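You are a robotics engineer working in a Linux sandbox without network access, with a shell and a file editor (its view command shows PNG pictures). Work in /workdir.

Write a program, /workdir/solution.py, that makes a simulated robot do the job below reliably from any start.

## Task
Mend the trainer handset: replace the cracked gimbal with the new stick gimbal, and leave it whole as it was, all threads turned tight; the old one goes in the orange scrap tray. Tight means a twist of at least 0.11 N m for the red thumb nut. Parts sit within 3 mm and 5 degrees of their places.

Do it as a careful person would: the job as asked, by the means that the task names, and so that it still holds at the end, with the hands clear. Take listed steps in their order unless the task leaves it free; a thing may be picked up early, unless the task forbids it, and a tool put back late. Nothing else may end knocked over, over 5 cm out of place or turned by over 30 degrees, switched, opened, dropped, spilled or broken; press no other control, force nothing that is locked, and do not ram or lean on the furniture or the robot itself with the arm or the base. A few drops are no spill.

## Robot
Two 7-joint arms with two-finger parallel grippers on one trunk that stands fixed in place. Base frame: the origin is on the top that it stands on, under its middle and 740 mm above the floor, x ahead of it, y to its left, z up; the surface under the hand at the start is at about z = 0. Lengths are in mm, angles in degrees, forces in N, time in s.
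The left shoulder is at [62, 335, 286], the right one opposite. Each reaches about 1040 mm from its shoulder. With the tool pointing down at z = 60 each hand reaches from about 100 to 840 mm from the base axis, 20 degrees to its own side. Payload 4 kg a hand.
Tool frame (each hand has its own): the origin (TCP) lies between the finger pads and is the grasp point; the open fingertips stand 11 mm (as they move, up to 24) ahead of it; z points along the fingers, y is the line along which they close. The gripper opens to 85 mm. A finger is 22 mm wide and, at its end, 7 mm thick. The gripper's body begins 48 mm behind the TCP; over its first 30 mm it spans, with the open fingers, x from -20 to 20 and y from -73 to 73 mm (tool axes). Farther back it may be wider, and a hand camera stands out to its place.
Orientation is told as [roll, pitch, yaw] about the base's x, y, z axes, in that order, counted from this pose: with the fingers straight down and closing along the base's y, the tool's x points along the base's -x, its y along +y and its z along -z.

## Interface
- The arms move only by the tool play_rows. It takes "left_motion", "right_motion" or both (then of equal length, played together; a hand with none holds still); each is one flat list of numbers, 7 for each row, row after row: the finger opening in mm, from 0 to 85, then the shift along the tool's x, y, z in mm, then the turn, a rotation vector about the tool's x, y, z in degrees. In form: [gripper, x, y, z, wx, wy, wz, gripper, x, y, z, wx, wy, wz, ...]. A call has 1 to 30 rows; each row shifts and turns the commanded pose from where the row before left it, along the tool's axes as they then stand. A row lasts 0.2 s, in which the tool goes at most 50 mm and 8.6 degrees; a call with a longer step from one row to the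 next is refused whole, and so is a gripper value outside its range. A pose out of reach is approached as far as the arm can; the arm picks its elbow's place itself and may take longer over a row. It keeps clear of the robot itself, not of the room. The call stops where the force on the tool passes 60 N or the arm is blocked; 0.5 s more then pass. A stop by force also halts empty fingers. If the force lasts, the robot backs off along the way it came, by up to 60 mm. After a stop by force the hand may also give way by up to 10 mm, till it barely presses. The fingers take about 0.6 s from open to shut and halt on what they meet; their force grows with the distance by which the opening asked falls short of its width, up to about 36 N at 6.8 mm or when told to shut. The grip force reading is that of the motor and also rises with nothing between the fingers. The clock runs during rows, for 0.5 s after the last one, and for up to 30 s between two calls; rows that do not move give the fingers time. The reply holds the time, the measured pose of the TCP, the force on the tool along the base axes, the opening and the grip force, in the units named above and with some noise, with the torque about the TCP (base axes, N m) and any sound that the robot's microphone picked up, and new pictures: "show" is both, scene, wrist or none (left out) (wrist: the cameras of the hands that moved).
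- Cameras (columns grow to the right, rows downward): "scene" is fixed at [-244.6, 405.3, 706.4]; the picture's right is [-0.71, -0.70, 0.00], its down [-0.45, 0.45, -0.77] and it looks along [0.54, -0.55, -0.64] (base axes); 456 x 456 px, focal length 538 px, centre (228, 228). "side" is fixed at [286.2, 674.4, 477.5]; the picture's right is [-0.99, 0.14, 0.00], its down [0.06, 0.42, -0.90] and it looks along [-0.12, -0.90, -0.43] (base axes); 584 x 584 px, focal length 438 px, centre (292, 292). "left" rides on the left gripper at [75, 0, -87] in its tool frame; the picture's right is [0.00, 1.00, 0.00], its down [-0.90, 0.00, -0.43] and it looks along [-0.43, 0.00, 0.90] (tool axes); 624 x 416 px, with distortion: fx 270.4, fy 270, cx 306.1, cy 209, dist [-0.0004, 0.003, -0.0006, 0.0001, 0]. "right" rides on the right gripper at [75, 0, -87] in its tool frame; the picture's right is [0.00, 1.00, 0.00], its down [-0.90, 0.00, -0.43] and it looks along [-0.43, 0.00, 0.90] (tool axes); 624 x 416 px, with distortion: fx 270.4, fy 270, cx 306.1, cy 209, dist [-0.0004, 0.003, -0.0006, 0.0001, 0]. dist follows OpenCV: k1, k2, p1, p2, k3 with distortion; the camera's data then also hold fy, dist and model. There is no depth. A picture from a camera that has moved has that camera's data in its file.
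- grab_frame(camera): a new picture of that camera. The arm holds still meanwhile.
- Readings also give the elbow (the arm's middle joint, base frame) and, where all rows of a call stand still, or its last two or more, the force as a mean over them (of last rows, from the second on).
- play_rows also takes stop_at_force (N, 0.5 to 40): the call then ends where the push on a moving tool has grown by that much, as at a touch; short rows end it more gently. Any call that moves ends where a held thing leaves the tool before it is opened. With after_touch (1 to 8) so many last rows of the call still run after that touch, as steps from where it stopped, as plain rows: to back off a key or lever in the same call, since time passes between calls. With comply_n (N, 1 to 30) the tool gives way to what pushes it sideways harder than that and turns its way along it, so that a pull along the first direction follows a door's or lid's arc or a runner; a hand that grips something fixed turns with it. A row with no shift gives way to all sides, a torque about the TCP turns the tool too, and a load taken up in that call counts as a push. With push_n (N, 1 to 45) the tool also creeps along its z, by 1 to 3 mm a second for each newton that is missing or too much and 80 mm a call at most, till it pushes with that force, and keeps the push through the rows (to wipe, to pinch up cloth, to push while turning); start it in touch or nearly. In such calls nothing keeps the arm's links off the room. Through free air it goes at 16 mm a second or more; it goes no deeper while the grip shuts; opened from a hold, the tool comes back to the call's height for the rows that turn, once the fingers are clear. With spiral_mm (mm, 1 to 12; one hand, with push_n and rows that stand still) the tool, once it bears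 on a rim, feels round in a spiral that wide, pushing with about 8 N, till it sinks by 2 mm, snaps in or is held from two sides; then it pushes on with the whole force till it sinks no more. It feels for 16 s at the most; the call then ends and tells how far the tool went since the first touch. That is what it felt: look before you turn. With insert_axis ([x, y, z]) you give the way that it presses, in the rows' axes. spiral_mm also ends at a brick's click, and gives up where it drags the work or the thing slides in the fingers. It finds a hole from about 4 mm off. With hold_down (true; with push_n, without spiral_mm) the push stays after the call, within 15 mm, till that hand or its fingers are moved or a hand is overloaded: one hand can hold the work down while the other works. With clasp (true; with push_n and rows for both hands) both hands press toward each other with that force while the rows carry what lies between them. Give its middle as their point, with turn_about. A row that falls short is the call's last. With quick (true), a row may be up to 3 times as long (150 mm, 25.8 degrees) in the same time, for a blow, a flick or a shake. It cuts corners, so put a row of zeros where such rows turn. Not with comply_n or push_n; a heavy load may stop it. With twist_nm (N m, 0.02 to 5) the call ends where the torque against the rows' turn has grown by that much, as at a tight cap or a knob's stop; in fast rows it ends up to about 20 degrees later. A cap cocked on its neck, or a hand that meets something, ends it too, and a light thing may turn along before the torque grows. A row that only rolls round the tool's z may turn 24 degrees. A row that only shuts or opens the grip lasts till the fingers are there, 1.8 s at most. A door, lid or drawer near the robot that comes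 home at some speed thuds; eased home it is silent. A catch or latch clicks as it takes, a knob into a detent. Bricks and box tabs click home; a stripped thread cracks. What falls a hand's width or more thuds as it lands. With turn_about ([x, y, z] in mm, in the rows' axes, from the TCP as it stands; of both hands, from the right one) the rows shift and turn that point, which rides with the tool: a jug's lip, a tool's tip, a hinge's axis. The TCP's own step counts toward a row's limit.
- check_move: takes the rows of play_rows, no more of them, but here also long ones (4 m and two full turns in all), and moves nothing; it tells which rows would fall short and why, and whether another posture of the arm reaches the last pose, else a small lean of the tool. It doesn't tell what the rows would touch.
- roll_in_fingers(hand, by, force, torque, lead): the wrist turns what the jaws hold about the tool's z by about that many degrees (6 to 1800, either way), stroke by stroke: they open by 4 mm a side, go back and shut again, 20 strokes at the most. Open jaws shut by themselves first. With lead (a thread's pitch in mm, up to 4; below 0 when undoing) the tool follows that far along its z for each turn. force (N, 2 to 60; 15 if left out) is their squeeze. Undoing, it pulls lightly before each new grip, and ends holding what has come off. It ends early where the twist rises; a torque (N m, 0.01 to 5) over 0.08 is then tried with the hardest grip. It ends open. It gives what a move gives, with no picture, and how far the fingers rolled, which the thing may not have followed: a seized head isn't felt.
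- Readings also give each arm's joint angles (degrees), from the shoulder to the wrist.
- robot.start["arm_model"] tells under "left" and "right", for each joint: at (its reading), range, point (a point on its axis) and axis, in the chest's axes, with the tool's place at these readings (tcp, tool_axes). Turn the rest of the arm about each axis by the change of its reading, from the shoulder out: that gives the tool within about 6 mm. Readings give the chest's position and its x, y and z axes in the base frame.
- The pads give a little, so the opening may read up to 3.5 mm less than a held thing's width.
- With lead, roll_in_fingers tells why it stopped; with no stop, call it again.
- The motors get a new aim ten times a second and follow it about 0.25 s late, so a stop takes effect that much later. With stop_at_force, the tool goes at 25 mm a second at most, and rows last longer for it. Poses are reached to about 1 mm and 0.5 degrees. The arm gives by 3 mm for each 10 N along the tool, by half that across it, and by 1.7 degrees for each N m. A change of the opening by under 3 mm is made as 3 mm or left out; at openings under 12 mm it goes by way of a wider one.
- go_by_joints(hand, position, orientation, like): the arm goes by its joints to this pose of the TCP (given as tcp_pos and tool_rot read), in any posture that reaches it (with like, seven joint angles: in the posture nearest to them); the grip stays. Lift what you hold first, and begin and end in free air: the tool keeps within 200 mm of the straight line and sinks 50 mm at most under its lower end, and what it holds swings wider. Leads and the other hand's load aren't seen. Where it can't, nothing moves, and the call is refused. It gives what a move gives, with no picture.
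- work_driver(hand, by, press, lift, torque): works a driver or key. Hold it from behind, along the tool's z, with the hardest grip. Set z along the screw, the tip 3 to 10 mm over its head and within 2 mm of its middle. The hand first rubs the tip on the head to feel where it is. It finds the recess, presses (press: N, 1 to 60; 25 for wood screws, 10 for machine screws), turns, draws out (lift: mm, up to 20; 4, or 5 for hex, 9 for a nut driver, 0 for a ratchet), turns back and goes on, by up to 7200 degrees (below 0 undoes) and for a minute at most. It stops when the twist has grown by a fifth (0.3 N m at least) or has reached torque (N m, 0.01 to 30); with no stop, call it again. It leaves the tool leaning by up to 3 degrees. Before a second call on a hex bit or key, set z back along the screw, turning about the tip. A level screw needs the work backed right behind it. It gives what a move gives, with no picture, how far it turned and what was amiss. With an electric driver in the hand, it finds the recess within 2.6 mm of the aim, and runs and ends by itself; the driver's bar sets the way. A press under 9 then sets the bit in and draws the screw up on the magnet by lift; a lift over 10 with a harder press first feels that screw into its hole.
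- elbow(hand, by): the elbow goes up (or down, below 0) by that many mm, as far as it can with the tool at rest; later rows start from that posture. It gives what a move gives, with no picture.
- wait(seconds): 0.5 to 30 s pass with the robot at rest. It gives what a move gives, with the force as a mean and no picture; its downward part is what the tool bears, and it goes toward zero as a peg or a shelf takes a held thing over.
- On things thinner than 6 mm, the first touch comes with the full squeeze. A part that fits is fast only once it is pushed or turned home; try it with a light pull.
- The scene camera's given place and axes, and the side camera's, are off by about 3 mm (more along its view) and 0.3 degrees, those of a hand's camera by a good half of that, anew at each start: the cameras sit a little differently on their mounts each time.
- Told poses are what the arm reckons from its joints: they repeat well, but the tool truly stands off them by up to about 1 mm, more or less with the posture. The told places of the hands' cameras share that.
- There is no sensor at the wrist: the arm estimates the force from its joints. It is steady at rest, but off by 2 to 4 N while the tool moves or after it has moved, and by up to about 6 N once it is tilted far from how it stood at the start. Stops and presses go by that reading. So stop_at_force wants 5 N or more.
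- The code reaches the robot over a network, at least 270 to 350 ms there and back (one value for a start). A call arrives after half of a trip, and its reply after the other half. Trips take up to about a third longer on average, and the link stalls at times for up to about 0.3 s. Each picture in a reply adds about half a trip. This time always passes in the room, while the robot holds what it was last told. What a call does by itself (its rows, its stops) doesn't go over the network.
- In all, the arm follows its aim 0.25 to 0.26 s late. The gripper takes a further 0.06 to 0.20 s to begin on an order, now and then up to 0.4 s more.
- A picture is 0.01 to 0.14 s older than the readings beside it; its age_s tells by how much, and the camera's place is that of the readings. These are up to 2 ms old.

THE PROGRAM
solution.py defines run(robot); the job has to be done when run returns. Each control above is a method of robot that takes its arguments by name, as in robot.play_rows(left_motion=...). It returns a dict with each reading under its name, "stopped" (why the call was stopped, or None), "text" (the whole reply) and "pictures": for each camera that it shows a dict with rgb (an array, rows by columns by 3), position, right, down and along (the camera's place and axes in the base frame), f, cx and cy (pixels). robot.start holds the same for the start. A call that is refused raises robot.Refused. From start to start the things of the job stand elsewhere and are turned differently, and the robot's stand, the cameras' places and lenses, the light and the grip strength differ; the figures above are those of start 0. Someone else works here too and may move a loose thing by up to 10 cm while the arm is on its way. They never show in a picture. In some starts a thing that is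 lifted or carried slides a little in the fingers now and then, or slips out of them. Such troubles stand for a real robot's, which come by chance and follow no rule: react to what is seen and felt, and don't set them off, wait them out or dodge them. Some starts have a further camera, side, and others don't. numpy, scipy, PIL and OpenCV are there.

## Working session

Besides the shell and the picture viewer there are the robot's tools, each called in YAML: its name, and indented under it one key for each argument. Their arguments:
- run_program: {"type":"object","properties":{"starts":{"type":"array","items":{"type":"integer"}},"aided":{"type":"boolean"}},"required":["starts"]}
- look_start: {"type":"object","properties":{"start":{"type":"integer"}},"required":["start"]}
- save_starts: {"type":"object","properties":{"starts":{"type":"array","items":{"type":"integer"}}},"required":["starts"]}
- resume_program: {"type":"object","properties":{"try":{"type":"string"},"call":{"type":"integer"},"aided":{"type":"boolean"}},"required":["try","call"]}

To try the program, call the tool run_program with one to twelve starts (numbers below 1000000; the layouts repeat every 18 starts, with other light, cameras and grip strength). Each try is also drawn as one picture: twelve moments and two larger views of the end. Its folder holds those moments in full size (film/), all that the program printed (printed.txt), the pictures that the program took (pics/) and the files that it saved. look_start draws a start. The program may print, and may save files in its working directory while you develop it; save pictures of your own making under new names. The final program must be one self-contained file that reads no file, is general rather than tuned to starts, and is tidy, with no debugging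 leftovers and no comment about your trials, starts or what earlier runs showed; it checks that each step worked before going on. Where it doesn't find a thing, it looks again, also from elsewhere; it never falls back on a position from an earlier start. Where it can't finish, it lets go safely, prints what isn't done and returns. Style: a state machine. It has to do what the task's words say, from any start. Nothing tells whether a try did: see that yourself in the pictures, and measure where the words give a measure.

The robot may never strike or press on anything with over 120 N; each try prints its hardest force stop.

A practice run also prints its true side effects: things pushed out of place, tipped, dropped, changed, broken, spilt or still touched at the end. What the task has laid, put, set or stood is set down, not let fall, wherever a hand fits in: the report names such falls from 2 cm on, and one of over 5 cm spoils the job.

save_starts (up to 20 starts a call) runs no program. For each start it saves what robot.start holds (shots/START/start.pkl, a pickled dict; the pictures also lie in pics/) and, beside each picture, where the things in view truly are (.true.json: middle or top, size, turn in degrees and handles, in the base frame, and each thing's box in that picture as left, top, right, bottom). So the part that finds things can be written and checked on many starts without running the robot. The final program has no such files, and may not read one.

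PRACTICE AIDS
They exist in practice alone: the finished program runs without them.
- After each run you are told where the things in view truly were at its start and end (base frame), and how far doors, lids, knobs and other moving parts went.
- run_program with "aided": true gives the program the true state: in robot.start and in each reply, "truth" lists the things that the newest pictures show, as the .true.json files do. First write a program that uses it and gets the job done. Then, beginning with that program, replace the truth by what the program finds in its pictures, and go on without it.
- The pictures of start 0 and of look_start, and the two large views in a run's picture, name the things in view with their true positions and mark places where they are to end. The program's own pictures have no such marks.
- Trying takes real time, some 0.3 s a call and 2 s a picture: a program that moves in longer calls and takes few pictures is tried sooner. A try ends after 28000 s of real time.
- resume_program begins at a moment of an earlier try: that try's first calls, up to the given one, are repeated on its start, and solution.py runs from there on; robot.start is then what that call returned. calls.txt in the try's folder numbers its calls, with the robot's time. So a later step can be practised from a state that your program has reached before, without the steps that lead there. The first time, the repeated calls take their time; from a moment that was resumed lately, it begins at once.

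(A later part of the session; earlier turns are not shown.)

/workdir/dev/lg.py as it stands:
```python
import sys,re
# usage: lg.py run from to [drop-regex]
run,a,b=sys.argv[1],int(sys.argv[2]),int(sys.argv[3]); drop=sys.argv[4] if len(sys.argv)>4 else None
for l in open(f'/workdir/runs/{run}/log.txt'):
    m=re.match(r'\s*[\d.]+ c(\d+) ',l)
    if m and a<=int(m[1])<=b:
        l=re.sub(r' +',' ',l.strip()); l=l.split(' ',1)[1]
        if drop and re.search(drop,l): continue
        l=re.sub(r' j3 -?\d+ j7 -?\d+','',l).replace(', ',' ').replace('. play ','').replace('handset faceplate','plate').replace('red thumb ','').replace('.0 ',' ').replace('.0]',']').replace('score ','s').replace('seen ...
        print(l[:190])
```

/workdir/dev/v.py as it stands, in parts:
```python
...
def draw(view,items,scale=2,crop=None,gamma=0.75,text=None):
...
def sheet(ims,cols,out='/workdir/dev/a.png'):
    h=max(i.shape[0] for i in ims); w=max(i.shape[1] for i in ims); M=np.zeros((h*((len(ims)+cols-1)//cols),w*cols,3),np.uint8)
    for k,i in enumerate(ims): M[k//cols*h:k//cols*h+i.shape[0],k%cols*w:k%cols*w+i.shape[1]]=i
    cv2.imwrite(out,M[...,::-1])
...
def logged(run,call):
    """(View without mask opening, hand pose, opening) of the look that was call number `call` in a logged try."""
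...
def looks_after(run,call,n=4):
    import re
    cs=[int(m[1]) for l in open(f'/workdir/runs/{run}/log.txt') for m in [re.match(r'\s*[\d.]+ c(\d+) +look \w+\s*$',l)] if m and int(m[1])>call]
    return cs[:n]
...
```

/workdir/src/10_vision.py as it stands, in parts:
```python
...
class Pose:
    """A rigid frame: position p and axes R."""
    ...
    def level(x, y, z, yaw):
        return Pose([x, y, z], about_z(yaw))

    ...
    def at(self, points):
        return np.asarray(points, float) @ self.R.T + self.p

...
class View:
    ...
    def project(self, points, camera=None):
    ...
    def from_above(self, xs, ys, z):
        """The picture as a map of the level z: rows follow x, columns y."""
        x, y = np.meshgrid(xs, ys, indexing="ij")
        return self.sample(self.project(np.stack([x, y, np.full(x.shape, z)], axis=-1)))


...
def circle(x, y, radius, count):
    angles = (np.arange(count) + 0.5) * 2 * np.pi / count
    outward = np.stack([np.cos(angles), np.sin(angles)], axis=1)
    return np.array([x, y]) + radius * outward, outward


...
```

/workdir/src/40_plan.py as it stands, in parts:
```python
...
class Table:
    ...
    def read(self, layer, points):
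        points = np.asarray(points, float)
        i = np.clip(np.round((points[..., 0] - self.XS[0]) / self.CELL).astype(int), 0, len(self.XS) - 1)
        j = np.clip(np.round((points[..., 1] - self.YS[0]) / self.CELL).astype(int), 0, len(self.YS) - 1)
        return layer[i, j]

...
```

```bash
cd /workdir && grep -n "=====" runs/024_start3/log.txt; python dev/lg.py 024_start3 455 582 'look |fit |^c[0-9]+ [lr] 1 \[' | cut -c1-150 | head -190
```

```text
1:   0.0 c0 ===== SURVEY real 0
26:  24.4 c10 ===== MAKE_ROOM real 44
28:  24.4 c10 ===== INSPECT real 45
55:  59.7 c19 ===== UNDO_NUTS real 76
546: 439.3 c227 ===== UNDO_NUTS real 707
988: 814.5 c415 ===== UNDO_NUTS real 1250
989: 814.5 c415 ===== LIFT_PLATE real 1250
1021: 848.6 c432 ===== SCRAP_OLD real 1290
1177:1070.8 c498 ===== SCRAP_OLD real 1534
1234:1133.8 c524 ===== FIT_NEW real 1592
c455 travel right <173.4 125 175 y16.0>
c456 . go_b r 0 [173.9 125.3 174.6] [-0.1 -0.2 16.1] F [0.1 0.8 1.7] M 0.03 w 85.3
c457 search DIAL within 110 <176.6 122.9 22.2 y0.0> 0.96 <207.1 103.6 11.4 y-82.3 t17.4> 0.30 <205.9 171.3 23.7 y-77.1 t35.8> 0.29
c457 search TUMBLED_GIMBAL within 110 <258.8 117.4 32.9 y-58 t102.9> 0.33 <269 116.3 30.8 y-107.6 t99.5> 0.33 <164.1 91.8 29.4 y-11.1 t101.5> 0.32
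c457 search TUMBLED_GIMBAL within 110 <209.7 99.6 37.9 y-10.1 t176.2> 0.49 <172.4 109.2 49.1 y68.3 t151.5> 0.48 <209.3 99.2 42.2 y31.7 t163.0> 0.48
c457 travel right <176.6 122.9 175 y135.6>
c458 . go_b r 0 [176.9 122.9 174.9] [-0.2 0 135.8] F [-0.1 0 -0.5] M -0.08 w 85.3
c459 travel right <176.6 122.9 125 y-146.4>
c460 . go_b r 0 [177 123.3 125.2] [-0.1 -0.2 -146.6] F [0.8 -0.2 2.2] M 0.02 w 85.3
c461 travel right <176.6 122.9 175 y-62.4>
c462 r 1 [177.1 122.6 149.8] [-0.2 -0.2 -146.6] F [-0.9 -0.9 1.1] M -0.09 w 85.3
c463 . go_b r 0 [176.5 122.3 174.7] [0.2 0 -62.4] F [-0.3 -0.7 0.1] M -0.07 w 85.3
c464 travel right <176.6 122.9 125 y15.6>
c465 . go_b r 0 [176.7 122.8 125.3] [0 -0.1 15.7] F [0 -0.6 2] M -0.07 w 85.3
c466 search DIAL within 25 <176.5 122.8 22.6 y-0.0> 0.96 <208.3 114.4 37.4 y169.3 t40.8> 0.39
c466 search TUMBLED_GIMBAL within 25 <186 141 24.3 y-20.8 t2.5> 0.33 <185.4 141.5 47.6 y122.2 t177.7> 0.31 <187 148.7 25.2 y34.9 t32.8> 0.29
c466 search TUMBLED_GIMBAL within 25 <178.5 123.9 22.8 y38.3 t5.1> 0.56 <181.9 128.1 21.8 y-16.5 t16.6> 0.46 <184.6 127.3 23.2 y-109 t19.8> 0.44
c466 find_fallen -> (.,.,.,.)
c466 may_stay cracked gimbal
c466 may_stay -> False
c466 rescue cracked gimbal
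c466 rescue -> (70.45,right,<0 0 62.6 y-90.0>,<340 -185 0 y-48.2>)
c466 pick_up cracked gimbal (70.45,right,<0 0 62.6 y-90.0>,<340 -185 0 y-48.2>)
c466 approach right cracked gimbal <0 0 62.6 y-90.0>
c466 travel right <176.6 122.6 150 y-90.0>
c467 r 1 [176.8 123.2 150.6] [0 -0.1 15.7] F [-0.2 0.5 -0.5] M -0.12 w 85.3
c468 . go_b r 0 [177.1 122.3 149.6] [-0.1 0 -89.9] F [0 -0.8 1.1] M -0.19 w 85.3
c469 r 1 [177.1 122.3 149.6] [-0.1 0 -89.8] F [0.1 -0.8 1.1] M -0.2 w 32.5
c470 r 9 [12] [176.5 122.4 107] [-0.2 0 -89.8] F [-0.3 0.2 2.9] M 0.06 w 32.5
c471 r 1 [12] [176.6 122.5 107.5] [-0.1 0 -89.8] F [-0.3 0.3 2.9] M 0.06 w 32.5
c472 r 5 [12] [176.5 122.3 85.1] [-0.1 0 -89.8] F [-0.2 -0.6 1.8] M 0.04 w 32.5
c473 r 1 [176.6 122.6 85.3] [-0.1 0 -89.8] F [-0.4 0.2 1.8] M -0.01 w 9.6
c474 TRUE cracked gimbal [176 122 49] y-134 t0
c474 set_down <340 -185 0 y-48.2>
c474 carry <340 -185 0 y-48.2>
c475 r 8 [176.4 122.8 131.1] [-0.1 0 -89.8] F [-0.3 0.2 -0.6] M -0.31 w 9.6
c476 r 19 [340 -185.4 76.3] [0.3 0 -138.2] F [-0.9 1.2 0.9] M 0.07 w 9.6
c476 lower <340 -185 0 y-48.2>
c477 r 13 [6] [339.7 -184.8 62.3] [0.2 0 -138.2] F [0.1 -1.1 1.7] M 0.14 w 9.6 STOP stopped in row 12 (right hand): the force on the tool changed by a
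c477 lower -> -0.35
c477 release <340 -185 0 y-48.2>
c478 r 1 [339.7 -184.9 62.2] [0.2 0 -138.2] F [0.2 -0.9 1.2] M 0.14 w 32.5
c479 r 4 [339.6 -185.1 84.6] [0.2 0.1 -138.2] F [-0.8 -0.3 -0.5] M -0.09 w 32.5
c480 r 3 [339.4 -185 150.5] [0.2 0.1 -138.2] F [0.9 -0.3 0.9] M 0.03 w 32.5
c480 find_fallen cracked gimbal
c480 travel right <340 -185 225 y77.4>
c481 . go_b r 0 [340 -185 225.5] [-0.2 -0.1 77.6] F [0.5 -1 0.5] M -0.02 w 32.5
c482 r 1 [339.9 -185 225.3] [-0.1 -0.1 77.6] F [0.6 -0.9 0.4] M -0.02 w 84.8
c483 TRUE cracked gimbal [339 -185 26] y178 t0
c483 travel right <340 -185 175 y161.9>
c484 . go_b r 0 [340.2 -185 175.3] [0.1 0.1 161.8] F [-0.1 -1 0.6] M 0.06 w 84.8
c485 travel right <340 -185 225 y-107.1>
c486 . go_b r 0 [340.1 -185.1 225.4] [0.3 0.1 -107.3] F [-0.3 -0.6 0.1] M -0.16 w 84.8
c487 travel right <340 -185 175 y-22.6>
c488 . go_b r 0 [340.1 -185.1 174.8] [0 0 -22.8] F [-0.6 1.1 1.9] M 0.06 w 84.8
c489 search DIAL within 110 <339.3 -184.5 -0.7 y0.0> 0.99 <311.3 -167.9 12.9 y-36.2 t40.2> 0.39 <340.1 -193.3 40.7 y78.5 t48.2> 0.28
c489 search TUMBLED_GIMBAL within 110 <339.2 -184.6 23.8 y-173.9 t179.3> 0.98 <339.2 -184.4 0.2 y87.3> 0.97 <339.2 -184.4 0.2 y-2.7> 0.97
c489 search TUMBLED_GIMBAL within 110 <339.2 -184 24 y99 t177.9> 1.00 <339.2 -184.3 23.8 y94.4 t179.7> 0.98 <339.2 -184.4 0.2 y87.3> 0.97
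c489 travel right <339.3 -184.5 175 y67.6>
c490 . go_b r 0 [339.4 -184.7 175.3] [-0.1 -0.1 67.6] F [-0.7 -0.3 0] M -0.1 w 84.8
c491 travel right <339.3 -184.5 125 y158.6>
c492 . go_b r 0 [338.9 -184.8 124.4] [0.1 -0.1 158.5] F [0.3 -0.1 1.2] M -0.01 w 84.8
c493 travel right <339.3 -184.5 175 y-103.4>
c494 r 1 [339.3 -184.2 150] [0 0 158.5] F [0.5 1 -0.1] M -0.16 w 84.8
c495 . go_b r 0 [339.9 -184.3 175.3] [0 0.1 -103.3] F [-0.3 -0.7 0.1] M -0.03 w 84.8
c496 travel right <339.3 -184.5 125 y-12.4>
c497 . go_b r 0 [339.5 -184.4 124.8] [0 0.2 -12.4] F [0.3 0.2 1.3] M -0.07 w 84.8
c498 search DIAL within 25 <339.2 -184.5 -0.3 y0.0> 0.94 <312.6 -165.4 13.6 y-37.4 t40.3> 0.32
c498 search TUMBLED_GIMBAL within 25 <339.4 -184.5 23.7 y5.6 t178.9> 0.97 <339.1 -184.6 0.2 y-2.9> 0.95 <339.1 -184.6 0.2 y87.1> 0.95
c498 search TUMBLED_GIMBAL within 25 <339.4 -184.5 23.7 y-85.9 t178.9> 0.97 <339.4 -184.4 23.7 y-32.8 t178.7> 0.97 <339.1 -184.6 0.2 y-92.9> 0.95
c498 find_fallen -> (.,.,.,.)
c498 may_stay cracked gimbal
c498 may_stay -> True
c498 spot cracked gimbal (.,.,.,.) [ 339.1 -184.6 0.1] 40.00
c498 spot -> True
c498 ===== SCRAP_OLD real 1534
c498 travel right <187.2 -192.5 175 y-146.7>
c499 r 1 [339.4 -184.5 150.3] [0 0.1 -12.5] F [-0.2 -0.6 -0.5] M -0.11 w 84.8
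c500 . go_b r 0 [187.5 -192.6 174.9] [0.1 0.1 -146.7] F [1 0.9 1.2] M -0.09 w 84.8
c501 fetch cracked gimbal (<0 0 33.6 y0.0>,<3.8 0 35.2 y0 t10.0>,<-3.8 0 35.2 y0 t10.0>,<7.4 0 36.1 y0 t20.0>,<-7.4 0 36.1 y0 t20.0>,<10.8 0 36.2 y0 t
c501 plan -> (61.51,left,<0 0 33.6 y90.0>,<187 -192.6 4 y-24.6>)
c501 pick_up cracked gimbal (61.51,left,<0 0 33.6 y90.0>,<187 -192.6 4 y-24.6>)
c501 approach left cracked gimbal <0 0 33.6 y90.0>
c501 travel left <339.4 -184.4 150 y87.6>
c502 . go_b r 0 [297.8 -38.6 661.2] [0 33.1 -129.5] F [-0.7 -0.4 2] M -0.14 w 84.8
c503 . go_b l 0 [371.2 438.5 369.8] [-0.1 0.2 168.4] F [-1.3 -0.6 1.6] M -0.08 w 85.3
c504 . go_b l 0 [216.8 39.6 370.1] [-0.2 -0.2 87.4] F [-0.6 -1.3 0.4] M -0.1 w 85.3
c505 . go_b l 0 [339.3 -184.2 149.4] [0.1 -0.1 87.5] F [-1.3 -1.2 1.1] M -0.11 w 85.3
c506 l 1 [339.3 -184.1 149.6] [0.1 -0.1 87.6] F [-1.6 -0.3 1.3] M -0.12 w 62.4
c508 l 19 [12] [339.7 -184.6 54.9] [0.1 -0.1 87.6] F [-1.1 -2 1.2] M -0.12 w 62.4
c510 l 1 [12] [339.7 -184.8 55.3] [0.1 -0.1 87.6] F [-1 -2 1.2] M -0.11 w 62.4
c511 l 5 [12] [339.6 -185 33.3] [0.1 -0.1 87.6] F [-1.1 -2.5 1.7] M -0.01 w 62.4
c512 l 1 [339.6 -184.8 33.7] [0.1 0 87.6] F [-1.1 -2.3 1.8] M -0.02 w 48.1
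c513 fetch -> (61.51,left,<0 0 33.6 y90.0>,<187 -192.6 4 y-24.6>)
c513 bring_over scrap tray <0 0 4 y45.0> 32
c513 carry <187 -192.6 4 y-24.6>
c514 l 3 [339.1 -184.6 47.9] [0.1 0 87.6] F [-0.9 -1.7 0.7] M -0.12 w 48.1
c515 l 9 [187.5 -192.4 77.7] [-0.3 -0.1 65.5] F [0.1 -1.4 0.7] M 0.03 w 48.1
c515 look_past_load
c516 TRUE cracked gimbal [187 -193 70] y156 t0
c517 l 2 [12] [187.3 -192.7 69.5] [-0.1 -0.1 65.5] F [-0.5 -2.1 0.9] M -0.1 w 48.1
c517 look_past_load
c518 TRUE cracked gimbal [187 -193 62] y156 t0
c519 l 1 [12] [187.3 -192.7 69.4] [-0.2 -0.1 65.5] F [-0.6 -1.9 1] M -0.09 w 48.1
c519 lower <187.4 -192.8 4 y-24.4>
c520 l 25 [6] [187.4 -192.9 37.7] [-0.1 -0.1 65.5] F [0.2 -2.7 1.5] M 0.07 w 48.1 STOP stopped in row 25 (left hand): the force on the tool changed by
c520 lower -> 0.10
c520 leave left scrap tray <0 0 4 y45.0> 12
c520 release <0 0 4 y45.0> scrap tray
c521 l 1 [187.4 -192.8 37.6] [-0.1 -0.1 65.5] F [0.3 -2.8 0.8] M 0.06 w 61.9
c522 l 4 [187.4 -192.8 60.5] [-0.2 0 65.5] F [-0.6 -1.1 1.4] M 0.19 w 61.9
c523 l 4 [187.2 -192.1 149.8] [-0.1 0 65.5] F [-1.3 -1 1.1] M -0.26 w 61.9
c524 TRUE cracked gimbal [187 -193 30] y155 t0
c524 sits cracked gimbal (.) 12
c524 sits -> True
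c524 ===== FIT_NEW real 1592
c524 fetch new gimbal (<0 0 33.6 y0.0>,<0 0 33.6 y90.0>,<0 0 33.6 y180.0>,<0 0 33.6 y-90.0>) . (right) right
c524 plan -> (72.50,right,<0 0 33.6 y-90.0>,<172.9 124.8 14 y-19.9>)
c524 plan -> (55.17,right,<0 0 33.6 y-90.0>,<172.9 124.8 14 y-19.9>)
c524 plan -> (55.66,right,<0 0 33.6 y-90.0>,<172.9 124.8 14 y-19.9>)
c524 plan -> (54.68,right,<0 0 33.6 y-90.0>,<172.9 124.8 14 y-19.9>)
c524 plan -> (56.11,right,<0 0 33.6 y-90.0>,<172.9 124.8 14 y-19.9>)
c524 plan -> (77.67,right,<0 0 33.6 y-90.0>,<172.9 124.8 14 y-19.9>)
c524 plan -> (77.29,right,<0 0 33.6 y180.0>,<172.9 124.8 14 y70.1>)
c524 plan -> (45.48,right,<0 0 33.6 y180.0>,<172.9 124.8 14 y70.1>)
c524 plan -> (47.22,right,<0 0 33.6 y180.0>,<172.9 124.8 14 y70.1>)
c524 plan -> (48.84,right,<0 0 33.6 y180.0>,<172.9 124.8 14 y70.1>)
c524 plan -> (63.43,right,<0 0 33.6 y-90.0>,<172.9 124.8 14 y-19.9>)
c524 plan -> (52.63,right,<0 0 33.6 y180.0>,<172.9 124.8 14 y70.1>)
c524 plan -> (43.44,right,<0 0 33.6 y180.0>,<172.9 124.8 14 y70.1>)
c524 plan -> (49.60,right,<0 0 33.6 y180.0>,<172.9 124.8 14 y70.1>)
c524 plan -> (68.50,right,<0 0 33.6 y180.0>,<172.9 124.8 14 y70.1>)
c524 plan -> (59.12,right,<0 0 33.6 y-90.0>,<172.9 124.8 14 y-19.9>)
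c524 plan -> (45.21,right,<0 0 33.6 y180.0>,<172.9 124.8 14 y70.1>)
c524 plan -> (43.53,right,<0 0 33.6 y180.0>,<172.9 124.8 14 y70.1>)
c524 plan -> (246.43,left,<10.8 -0 36.2 y180 t30.0>,<220 340 0 y4.6>)
c524 pick_up new gimbal (246.43,left,<10.8 -0 36.2 y180 t30.0>,<220 340 0 y4.6>)
c524 approach left new gimbal <10.8 -0 36.2 y180 t30.0>
c524 travel left <165.7 350.2 150 y-168.3 t30.0>
c525 . go_b l 0 [165.6 351 150.2] [0.2 -29.9 -168.4] F [0.3 -0.4 1.5] M -0.16 w 61.9
c526 l 1 [165.9 350.9 150.1] [0.1 -29.9 -168.4] F [0.3 -0.4 1.4] M -0.14 w 61.9
c528 l 19 [12] [169.4 350.3 55.1] [0.1 -29.9 -167.9] F [-0.9 -1.5 2.3] M -0.08 w 61.9
c530 l 1 [12] [169.5 350.3 55.2] [0.1 -29.9 -167.9] F [-1 -1.4 2.4] M -0.06 w 61.9
c531 l 5 [12] [157.8 347.2 35.9] [0.1 -29.9 -167.9] F [-0.7 -2.4 1.5] M -0.15 w 61.9
c532 l 1 [157.6 347.1 36] [0.1 -29.9 -167.9] F [-0.9 -2.6 2] M -0.17 w 48.1
c533 set_down <220 340 0 y4.6>
c533 carry <220 340 0 y4.6>
c534 l 3 [157.8 347.2 50.4] [0.1 -29.9 -167.9] F [0.4 -1.8 -0.1] M -0.11 w 48.1
c535 l 4 [231 340.6 49.9] [-0.1 -30 -175.1] F [-0.4 -0.8 1.2] M -0.05 w 48.1
c535 lower <220 340 0 y4.6>
c536 l 13 [6] [231 341 36] [0 -29.9 -175] F [0.2 -2.9 2.7] M -0.29 w 48.1 STOP stopped in row 13 (left hand): the force on the tool changed by as much
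c536 lower -> -0.22
c536 release <220 340 0 y4.6>
c537 l 1 [230.9 340.7 35.9] [0 -29.9 -175.3] F [0.1 -1.5 1.2] M -0.14 w 61.6
c538 l 4 [230.6 341 58.1] [0 -29.9 -175.3] F [0 -1.8 2.5] M -0.3 w 61.6
c539 l 4 [230.9 340.8 150.4] [0 -29.7 -175.3] F [-0.5 -1.4 2.4] M -0.22 w 61.6
c540 TRUE stick gimbal [221 339 26] y5 t0
c540 plan -> (56.72,right,<0 0 33.6 y-90.0>,<172.9 124.8 14 y-19.9>)
c540 pick_up new gimbal (56.72,right,<0 0 33.6 y-90.0>,<172.9 124.8 14 y-19.9>)
c540 approach right new gimbal <0 0 33.6 y-90.0>
c540 travel right <220.7 339.9 150 y-85.4>
c541 . go_b l 0 [414.8 453.7 660.7] [-0.1 33.1 -160.8] F [-1.5 -2.7 2.3] M 0.06 w 61.6
c542 . go_b r 0 [220.6 339.8 149.8] [0.1 0.1 -85.3] F [0.9 -0.8 1.3] M -0.1 w 84.8
c543 r 1 [220.7 339.8 149.8] [0.1 0.2 -85.4] F [1 -0.8 1] M -0.11 w 61.9
c545 r 19 [12] [220.2 340 55] [0.1 0.1 -85.4] F [0.5 0.5 1.4] M -0.03 w 61.9
c547 r 1 [12] [220.1 339.8 55.6] [0.1 0.2 -85.4] F [0.6 0.7 1.4] M -0.02 w 61.9
c548 r 5 [12] [220.2 340.3 33.2] [0.1 0.1 -85.4] F [-0.6 -0.4 1.4] M 0.07 w 61.9
c549 r 1 [220.2 340.4 33.8] [0.1 0.1 -85.4] F [-0.5 -0.7 1.6] M 0.05 w 48.1
c550 TRUE stick gimbal [220 339 26] y5 t0
c550 fetch -> (56.72,right,<0 0 33.6 y-90.0>,<172.9 124.8 14 y-19.9>)
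c550 insert handset <47 0 14 y90.0> 8.00
c550 bring_over handset <47 0 14 y90.0> 12.00
c551 r 3 [220 340.3 48.1] [0.1 0.2 -85.4] F [-1.5 0.3 -1.1] M -0.16 w 48.1
c551 DROP new gimbal at <-44.1 -12 80 y100.1>
c552 r 11 [189 196.3 113.9] [-0.1 0.3 -101.8] F [0 1.4 2.5] M -0.12 w 0.0
c552 !! d
c552 !! d
c552 recover
c553 r 1 [189 196.4 113.7] [-0.1 0.3 -101.8] F [-0.2 1.3 2.5] M -0.11 w 0.0
c554 r 1 [189 196.4 113.7] [-0.1 0.3 -101.8] F [-0.2 1.3 2.5] M -0.11 w 12.0
c555 r 2 [189.2 197 149.8] [-0.1 0.1 -101.8] F [0.1 0 0.5] M -0.12 w 12.0
c555 retrieve new gimbal
c555 find_fallen new gimbal
c555 travel right <189 196.6 225 y116.3>
c556 . go_b r 0 [188.7 196.9 225.1] [-0.1 -0.1 116.3] F [-0.3 0.1 1] M -0.11 w 12.0
c557 r 1 [188.8 196.9 225.2] [-0.1 -0.1 116.3] F [-0.2 0.1 0.9] M -0.11 w 84.8
c558 TRUE stick gimbal [143 229 40] y-13 t85
c558 travel right <189 196.6 175 y-152.7>
c559 . go_b r 0 [188.9 196.6 174.9] [0.3 -0.1 -152.9] F [-0.7 0.2 2.2] M 0.03 w 84.8
c560 travel right <189 196.6 225 y-54.7>
```

```bash
cd /workdir && ls runs/024_start3 | head -30; ls runs/024_start3/pics | tail -5; ls runs/024_start3/film; python dev/lg.py 024_start3 560 580 'look |fit |search' | cut -c1-170
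```

```text
calls.txt
film
film.png
log.txt
pics
printed.txt
solution.py
state_0000_survey.pkl
state_0010_inspect.pkl
state_0010_make_room.pkl
state_0019_undo_nuts.pkl
state_0227_undo_nuts.pkl
state_0415_lift_plate.pkl
state_0415_undo_nuts.pkl
state_0432_scrap_old.pkl
state_0498_scrap_old.pkl
state_0524_fit_new.pkl
623_right.png
626_right.json
626_right.png
628_right.json
628_right.png
00_0s.png
01_60s.png
02_100s.png
03_145s.png
04_211s.png
05_290s.png
06_369s.png
07_531s.png
08_738s.png
09_937s.png
10_1111s.png
11_1308s.png
c560 travel right <189 196.6 225 y-54.7>
c561 . go_b r 0 [189 197 224.7] [0 0 -54.8] F [-0.4 -1 0.9] M 0.04 w 84.8
c562 travel right <189 196.6 175 y36.3>
c563 . go_b r 0 [189.1 196.9 175.5] [0 0 36.1] F [-0.6 0.2 1.6] M -0.05 w 84.8
c564 travel right <156.1 227.3 175 y110.2>
c565 . go_b r 0 [156.1 227.4 175] [-0.1 0 110.3] F [0.3 -1.3 0.7] M 0.03 w 84.8
c566 travel right <156.1 227.3 125 y162.2>
c567 . go_b r 0 [156.6 227.1 125] [0.2 0 162.3] F [-0.7 -1.3 2.1] M 0.06 w 84.8
c568 travel right <156.1 227.3 175 y-141.8>
c569 r 1 [156 227.4 150.5] [0 0 162.2] F [-0.5 0.3 0.6] M -0.07 w 84.8
c570 . go_b r 0 [156 227.4 175] [0.1 0 -142] F [-0.4 -0.6 0.9] M 0.03 w 84.8
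c571 travel right <156.1 227.3 125 y-89.8>
c572 . go_b r 0 [155.9 227.4 125.2] [0 -0.1 -89.9] F [-0.5 0.2 1.8] M 0.08 w 84.8
c573 find_fallen -> (.,.,.,.)
c573 may_stay new gimbal
c573 may_stay -> False
c573 rescue new gimbal
c573 rescue -> (85.24,right,<-33.3 0 12 y90 t90.0>,<370 190 24 y146.9 t90.0>)
c573 pick_up new gimbal (85.24,right,<-33.3 0 12 y90 t90.0>,<370 190 24 y146.9 t90.0>)
c573 approach right new gimbal <-33.3 0 12 y90 t90.0>
c573 travel right <160 226 150 y-103.3 t4.4>
c574 r 1 [156.6 227.2 130] [0 -0.1 -89.9] F [-0.5 -1.2 -0.2] M -0.17 w 84.8
c575 r 1 [155.9 227.8 124.8] [0 -0.1 -89.9] F [-0.2 -0.5 0.9] M -0.1 w 84.8
c575 !! the right hand did not get through: it fell short
c575 !! the right hand did not get through: it fell short
c575 !! the right hand did not get through: it fell short
c575 !! the right hand did not get through: it fell short
c575 !! the right hand did not get through: it fell short
c575 recover
c576 r 1 [155.8 227.8 125.2] [0 0 -89.9] F [-0.2 -0.5 0.9] M -0.1 w 84.8
c577 r 1 [155.7 227.8 125.1] [0 0 -89.9] F [-0.2 -0.4 0.9] M -0.1 w 84.8
c578 r 1 [156.5 227.2 125.2] [0 0 -89.5] F [-0.5 0.2 1.2] M -0.08 w 84.8
c578 !! the right hand did not get through: it fell short
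c578 recover
c579 r 1 [156.4 227.3 125.3] [0 0 -89.4] F [-0.5 0.2 1.2] M -0.08 w 84.8
c580 r 1 [156.1 226.3 130.3] [0 0 -89.4] F [-0.6 -0.2 0.6] M -0.15 w 84.8
```

```bash
cd /workdir && python - <<'E'
import cv2,numpy as np
ims=[cv2.imread(f'runs/024_start3/film/{n}.png') for n in ('08_738s','09_937s','10_1111s','11_1308s')]
print(ims[0].shape)
ims=[cv2.resize(i,None,fx=0.8,fy=0.8,interpolation=cv2.INTER_AREA) for i in ims]
cv2.imwrite('dev/a.png',np.vstack([np.hstack(ims[:2]),np.hstack(ims[2:])]))
E
awk '$1>930 && $1<1115' runs/024_start3/log.txt | grep -E " \. (go_b|play)" | sed -E 's/ +/ /g' | cut -c1-135 | awk '{print}' | sed -n '1,200p' | grep go_b | sed -n '1,6p;18,30p'
```

```text
(400, 640, 3)
 937.3 c458 . go_b r 0 [176.9, 122.9, 174.9] [-0.2, 0.0, 135.8] F [-0.1, 0.0, -0.5] M -0.08 w 85.3 j3 0 j7 -119 
 942.7 c460 . go_b r 0 [177.0, 123.3, 125.2] [-0.1, -0.2, -146.6] F [0.8, -0.2, 2.2] M 0.02 w 85.3 j3 -1 j7 -42 
 949.3 c463 . go_b r 0 [176.5, 122.3, 174.7] [0.2, 0.0, -62.4] F [-0.3, -0.7, 0.1] M -0.07 w 85.3 j3 -1 j7 42 
 954.7 c465 . go_b r 0 [176.7, 122.8, 125.3] [0.0, -0.1, 15.7] F [0.0, -0.6, 2.0] M -0.07 w 85.3 j3 0 j7 120 
 970.4 c468 . go_b r 0 [177.1, 122.3, 149.6] [-0.1, 0.0, -89.9] F [0.0, -0.8, 1.1] M -0.19 w 85.3 j3 -0 j7 15 
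1002.4 c481 . go_b r 0 [340.0, -185.0, 225.5] [-0.2, -0.1, 77.6] F [0.5, -1.0, 0.5] M -0.02 w 32.5 j3 3 j7 -129 
1104.6 c505 . go_b l 0 [339.3, -184.2, 149.4] [0.1, -0.1, 87.5] F [-1.3, -1.2, 1.1] M -0.11 w 85.3 j3 0 j7 31 
```

View /workdir/dev/a.png

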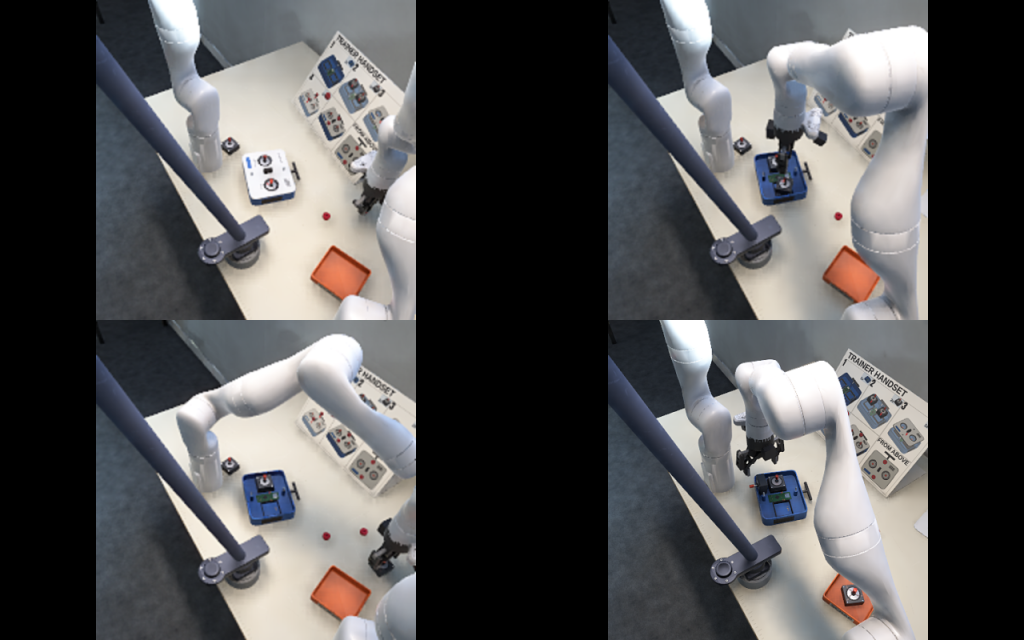

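```bash
cd /workdir && cat > /tmp/x.py <<'E'
exec(open('/workdir/dev/v.py').read())
run='024_start3'
ims=[]
L=Pose.level(531,208,0,-97)
for c in looks_after(run,440,60):
    if c>530: break
    v,p,w=logged(run,c)
    pts=L.at([[x,y,0] for x in(-210,-100,0,100,210) for y in(-96,)])
    px=v.project(pts); ok=(px[:,0]>0)&(px[:,0]<624)&(px[:,1]>0)&(px[:,1]<300)
    if ok.sum()>=1:
        im=draw(v,[],1,text=str(c))
        for q in px[ok]: cv2.circle(im,tuple(np.round(q).astype(int)),4,(255,0,0),-1)
        ims.append(cv2.resize(im[:300],None,fx=.5,fy=.5,interpolation=cv2.INTER_AREA)); print(c,end=' ')
sheet(ims,4)
E
python /tmp/x.py
```

```text
451 455 464 483 485 489 493 498 
```

View /workdir/dev/a.png

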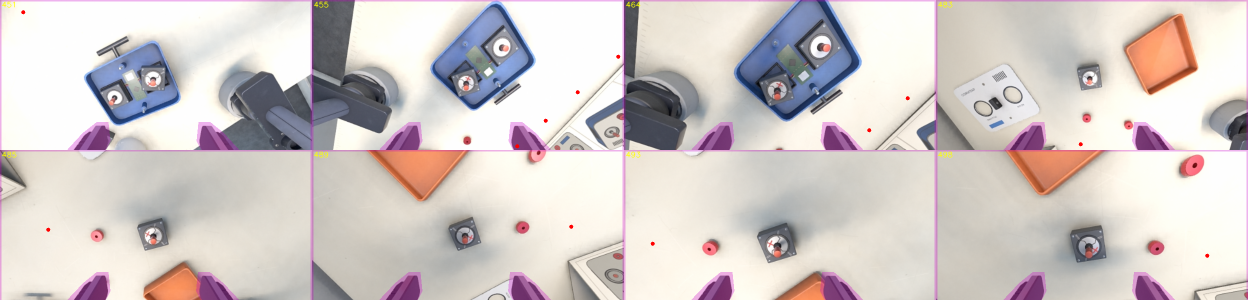

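```bash
cd /workdir && cat > /tmp/x.py <<'E'
exec(open('/workdir/dev/v.py').read())
run='024_start3'
ims=[]
xs,ys=np.arange(330,660,1.5),np.arange(-120,330,1.5)
for c in [8]+looks_after(run,440,60):
    if c>560: break
    try: v,p,w=logged(run,c)
    except ValueError: continue
    col,seen=v.from_above(xs,ys,0.)
    if seen[60:160,80:220].mean()<0.12: continue
    im=np.ascontiguousarray((col[...,:3]*seen[...,None]).clip(0,255).astype(np.uint8)[::-1,::-1])
    for x in (400,450,500): cv2.line(im,(0,len(xs)-1-int((x-330)/1.5)),(999,len(xs)-1-int((x-330)/1.5)),(0,160,255),1)
    for y in (0,100): cv2.line(im,(len(ys)-1-int((y+120)/1.5),0),(len(ys)-1-int((y+120)/1.5),999),(0,160,255),1)
    cv2.putText(im,str(c),(3,14),0,.5,(255,0,0),1,cv2.LINE_AA); ims.append(im)
print(len(ims)); sheet(ims[:12],4)
E
python /tmp/x.py
```

```text
10
```

View /workdir/dev/a.png

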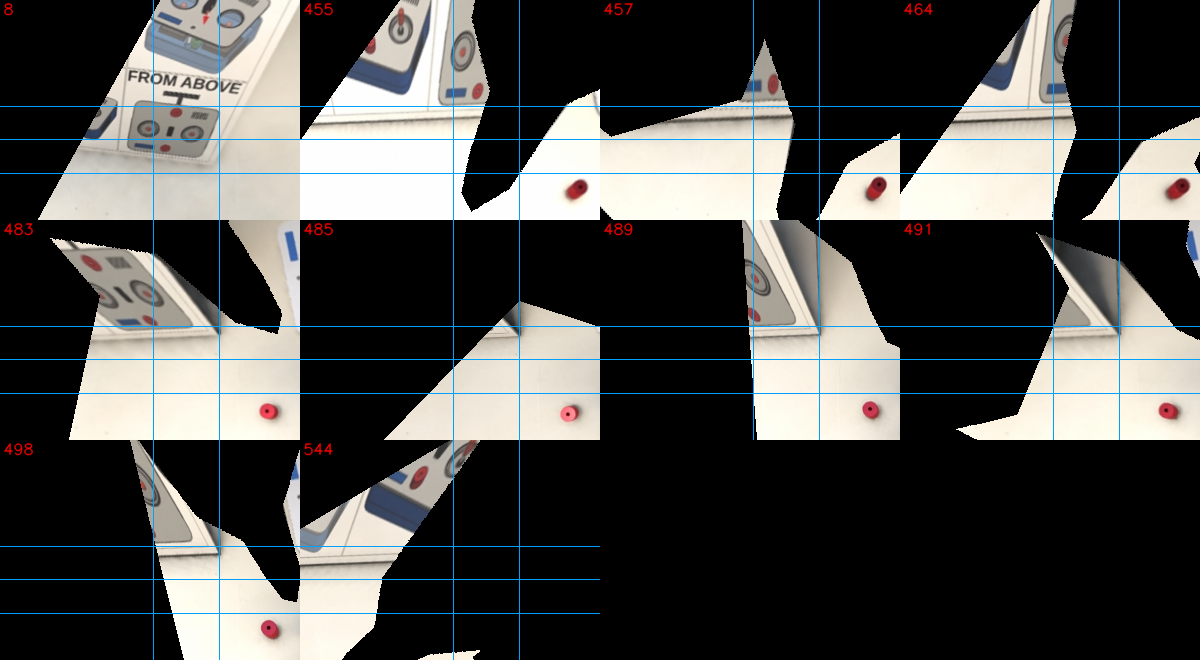

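```bash
cd /workdir && sed -i 's/for c in \[8\]+looks_after(run,440,60)/for c in looks_after(run,335,60)/; s/if c>560/if c>450/; s/mean()<0.12/mean()<0.08/' /tmp/x.py && python /tmp/x.py; python dev/lg.py 024_start3 365 440 'look |fit |search|travel|plan ->|^c[0-9]+ [lr] 1 \[' | cut -c1-135
```

```text
20
c365 r 2 [261.9 119.7 150.3] [0.1 0 -89.6] F [-0.8 -0.2 0.7] M -0.07 w 12.0
c365 retrieve thumb nut
c365 find_fallen thumb nut
c366 . go_b r 0 [261.6 119.9 224.7] [0.1 -0.1 105.9] F [0.4 -0.2 -0.7] M -0.1 w 12.0
c367 r 1 [261.6 119.9 224.7] [0.1 -0.1 105.9] F [0.5 -0.2 -0.7] M -0.1 w 85.3
c368 TRUE nut [246 140 48] y64 t0
c369 . go_b r 0 [261.8 120 175.1] [0 -0.1 -163.4] F [0 -0.5 1.2] M -0.01 w 85.3
c371 . go_b r 0 [261.7 119.7 224.9] [0.1 -0.2 -65.2] F [0.3 -0.3 -0.4] M -0.15 w 85.3
c373 . go_b r 0 [261.9 120.1 174.5] [-0.1 -0.1 26] F [0.7 -1.1 1.2] M 0 w 85.3
c375 . go_b r 0 [245.7 140.3 174.9] [-0.1 0 108.7] F [0.7 0.1 0.3] M -0.21 w 85.3
c377 . go_b r 0 [245.7 140.8 125.4] [0 -0.2 -160.4] F [0.6 -0.8 -0.2] M 0.01 w 85.3
c379 r 1 [245.9 140.5 150.1] [0 -0.1 -160.4] F [0.4 0.5 -1] M -0.11 w 84.8
c380 . go_b r 0 [245.9 140.9 174.8] [0.3 0 -62.7] F [-0.4 -0.8 -0.2] M -0.14 w 85.3
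c382 . go_b r 0 [245.9 140.2 124.8] [0 -0.1 28.5] F [0 -0.1 0.9] M 0.1 w 85.3
c383 find_fallen -> (.,.,.,.)
c383 may_stay thumb nut
c383 may_stay -> False
c383 rescue thumb nut
c383 rescue -> (64.73,right,<0 0 27.3 y120.0>,<370 -80 0 y152.2>)
c383 pick_up thumb nut (64.73,right,<0 0 27.3 y120.0>,<370 -80 0 y152.2>)
c383 approach right thumb nut <0 0 27.3 y120.0>
c384 r 1 [245.8 140.2 150.2] [0.1 -0.2 28.5] F [1 0.7 0.4] M -0.11 w 85.3
c385 . go_b r 0 [245.7 140.1 149.9] [0.3 0 -57.9] F [-0.4 -0.1 0.9] M -0.08 w 85.3
c386 r 1 [245.7 140.2 150] [0.3 0 -58.3] F [-0.9 -0.8 0.7] M -0.02 w 32.5
c387 r 12 [12] [245.6 140.4 90.3] [0.3 0 -58.3] F [0.1 -1.3 2.1] M 0.09 w 32.5
c388 r 1 [12] [245.6 140.5 90.6] [0.3 0 -58.3] F [0.1 -1.4 2.1] M 0.09 w 32.5
c389 r 5 [12] [245.7 140.3 68.1] [0.3 0 -58.3] F [1.1 -0.7 1.6] M 0.18 w 32.5
c390 r 1 [245.6 140.2 68.7] [0.3 0 -58.3] F [0.4 -0.1 0.9] M 0.14 w 21.3
c391 set_down <370 -80 0 y152.2>
c391 carry <370 -80 0 y152.2>
c392 r 6 [245.7 140.1 99.6] [0.3 0 -58.3] F [0.7 -0.4 -1.1] M -0.17 w 21.3
c393 r 15 [369.6 -80.1 41] [-0.1 0.1 -87.8] F [-0.1 -0.2 -0.2] M -0.04 w 21.3
c393 lower <370 -80 0 y152.2>
c394 r 13 [6] [370.2 -79.9 27.2] [-0.1 0 -87.8] F [-0.4 0 2.5] M -0.04 w 21.3 STOP stopped in row 12 (right hand): the force on the too
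c394 lower -> -0.10
c394 release <370 -80 0 y152.2>
c395 r 1 [370.3 -79.9 27.2] [-0.1 0 -87.8] F [-0.4 0.1 2.1] M -0.04 w 32.5
c396 r 4 [370 -80.6 49.2] [-0.1 0 -87.8] F [-0.5 -1.5 0.1] M -0.19 w 32.5
c397 r 4 [369.2 -80.3 150.2] [-0.1 0 -87.8] F [1.3 -0.6 0] M -0.15 w 32.5
c397 find_fallen thumb nut
c398 . go_b r 0 [369.9 -79.9 224.8] [-0.2 0.1 78.9] F [0.8 -0.7 0] M -0.14 w 32.5
c399 r 1 [369.9 -79.9 224.9] [-0.2 0.1 78.9] F [0.8 -0.7 -0.1] M -0.14 w 85.3
c400 TRUE nut [370 -81 7] y34 t0
c401 . go_b r 0 [370 -79.8 174.4] [0.2 0.1 169.7] F [0.3 0.1 1.3] M -0.03 w 85.3
c403 . go_b r 0 [370.3 -80 225] [0.1 0 -92.3] F [1.3 -1.5 1] M 0.04 w 85.3
c405 . go_b r 0 [370 -79.5 174.8] [0 0 -1] F [1.4 -0.3 1.3] M 0.08 w 85.3
c407 . go_b r 0 [370.2 -80 175.5] [-0.2 -0.1 79.2] F [-0.1 -0.8 0.1] M -0.24 w 85.3
c409 . go_b r 0 [369.8 -79.3 124.9] [0 -0.2 169.8] F [0 0.3 2] M -0.02 w 85.3
c411 r 1 [369.6 -79.7 150.5] [-0.1 -0.1 169.7] F [0.2 -0.4 -0.6] M -0.12 w 85.3
c412 . go_b r 0 [370.1 -79.3 174.9] [0.2 0 -91.9] F [0.1 -0.4 -0.4] M -0.04 w 85.3
c414 . go_b r 0 [369.7 -79.3 125] [0 0 -1.2] F [-0.7 -0.4 1.6] M 0.04 w 85.3
c415 find_fallen -> (.,.,.,.)
c415 may_stay thumb nut
c415 may_stay -> True
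c415 spot thumb nut (.,.,.,.) [369.7 -79.7 0.1] 40.00
c415 spot -> True
c415 ===== UNDO_NUTS real 1250
c415 ===== LIFT_PLATE real 1250
c415 pick_up faceplate (262.71,right,<0 0 68.7 y90.0>,<580 -170 -38 y-168.2>)
c415 approach right faceplate <0 0 68.7 y90.0>
c416 r 1 [369.7 -79.9 150.1] [0 -0.1 -1] F [0.4 1.1 0.3] M -0.15 w 85.3
c417 . go_b r 0 [188.8 168.8 150.5] [0 0 -19.7] F [-0.4 -0.3 0.1] M -0.08 w 85.3
c418 r 1 [188.9 168.6 149.8] [0 0.1 -19.7] F [-0.4 -0.2 0.4] M -0.06 w 32.5
c420 r 12 [12] [188.1 168.8 90.2] [-0.1 0 -19.7] F [-0.1 -0.7 1.1] M -0.02 w 32.5
c422 r 1 [12] [188.2 169 90.7] [0 0.1 -19.7] F [-0.1 -0.6 1.1] M -0.02 w 32.5
c423 r 5 [12] [188.4 168.7 67.9] [0 0.1 -19.7] F [0.6 0.7 2.4] M -0.1 w 32.5
c424 r 1 [188.4 168.7 68.2] [0 0.1 -19.7] F [0.7 1.1 2.8] M -0.08 w 12.0
c425 set_down <580 -170 -38 y-168.2>
c425 carry <580 -170 -38 y-168.2>
c426 r 7 [189.3 169.1 110.8] [0 0.1 -19.7] F [0.8 0.3 -2] M -0.13 w 12.0
c427 r 27 [580.6 -170.4 44.7] [-0.1 0 -78.4] F [-0.3 -0.4 -1.1] M -0.05 w 12.0
c427 lower <580 -170 -38 y-168.2>
c428 r 13 [6] [580.7 -169.7 29.9] [0 0.1 -78.3] F [-0.5 1.2 0.3] M -0.08 w 12 STOP stopped in row 13 (right hand): the force on the too
c428 lower -> -0.80
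c428 release <580 -170 -38 y-168.2>
c429 r 1 [580.3 -169.6 29.8] [0 0 -78.3] F [-0.1 -0.3 -0.2] M -0.04 w 32.0
c430 r 4 [580.2 -169.7 52.3] [0 0 -78.3] F [0.4 -0.2 -0.8] M -0.17 w 32.0
c431 r 4 [579.2 -170 150.9] [0.1 0 -78.3] F [-0.6 -0.4 -0.3] M -0.21 w 32.0
c432 TRUE plate [580 -170 10] y-168 t0
c432 ===== SCRAP_OLD real 1290
c433 . go_b r 0 [185.2 -197.7 175.1] [-0.3 0 -147.1] F [1.1 1.1 1.1] M 0.01 w 32.0
c434 r 1 [185.2 -197.7 175] [-0.3 0 -147.1] F [1.1 1.2 1.2] M 0.01 w 85.3
c435 fetch cracked gimbal (<0 0 33.6 y0.0>,<3.8 0 35.2 y0 t10.0>,<-3.8 0 35.2 y0 t10.0>,<7.4 0 36.1 y0 t20.0>,<-7.4 0 36.1 y0 t20.0>,<1
c435 pick_up cracked gimbal (103.99,right,<0 0 33.6 y0.0>,<160 -35 0 y-159.7>)
c435 approach right cracked gimbal <0 0 33.6 y0.0>
c436 . go_b r 0 [172.4 124.9 150.2] [0 -0.1 -109.9] F [-1.2 0.1 0.9] M 0.05 w 85.3
c437 r 1 [172.6 124.6 150.1] [0 -0.1 -110] F [-1.1 0.2 0.9] M 0.05 w 62.4
c439 r 17 [12] [172.8 124.4 69] [0 -0.1 -110] F [-0.1 0.1 2.1] M -0.05 w 62.4
```

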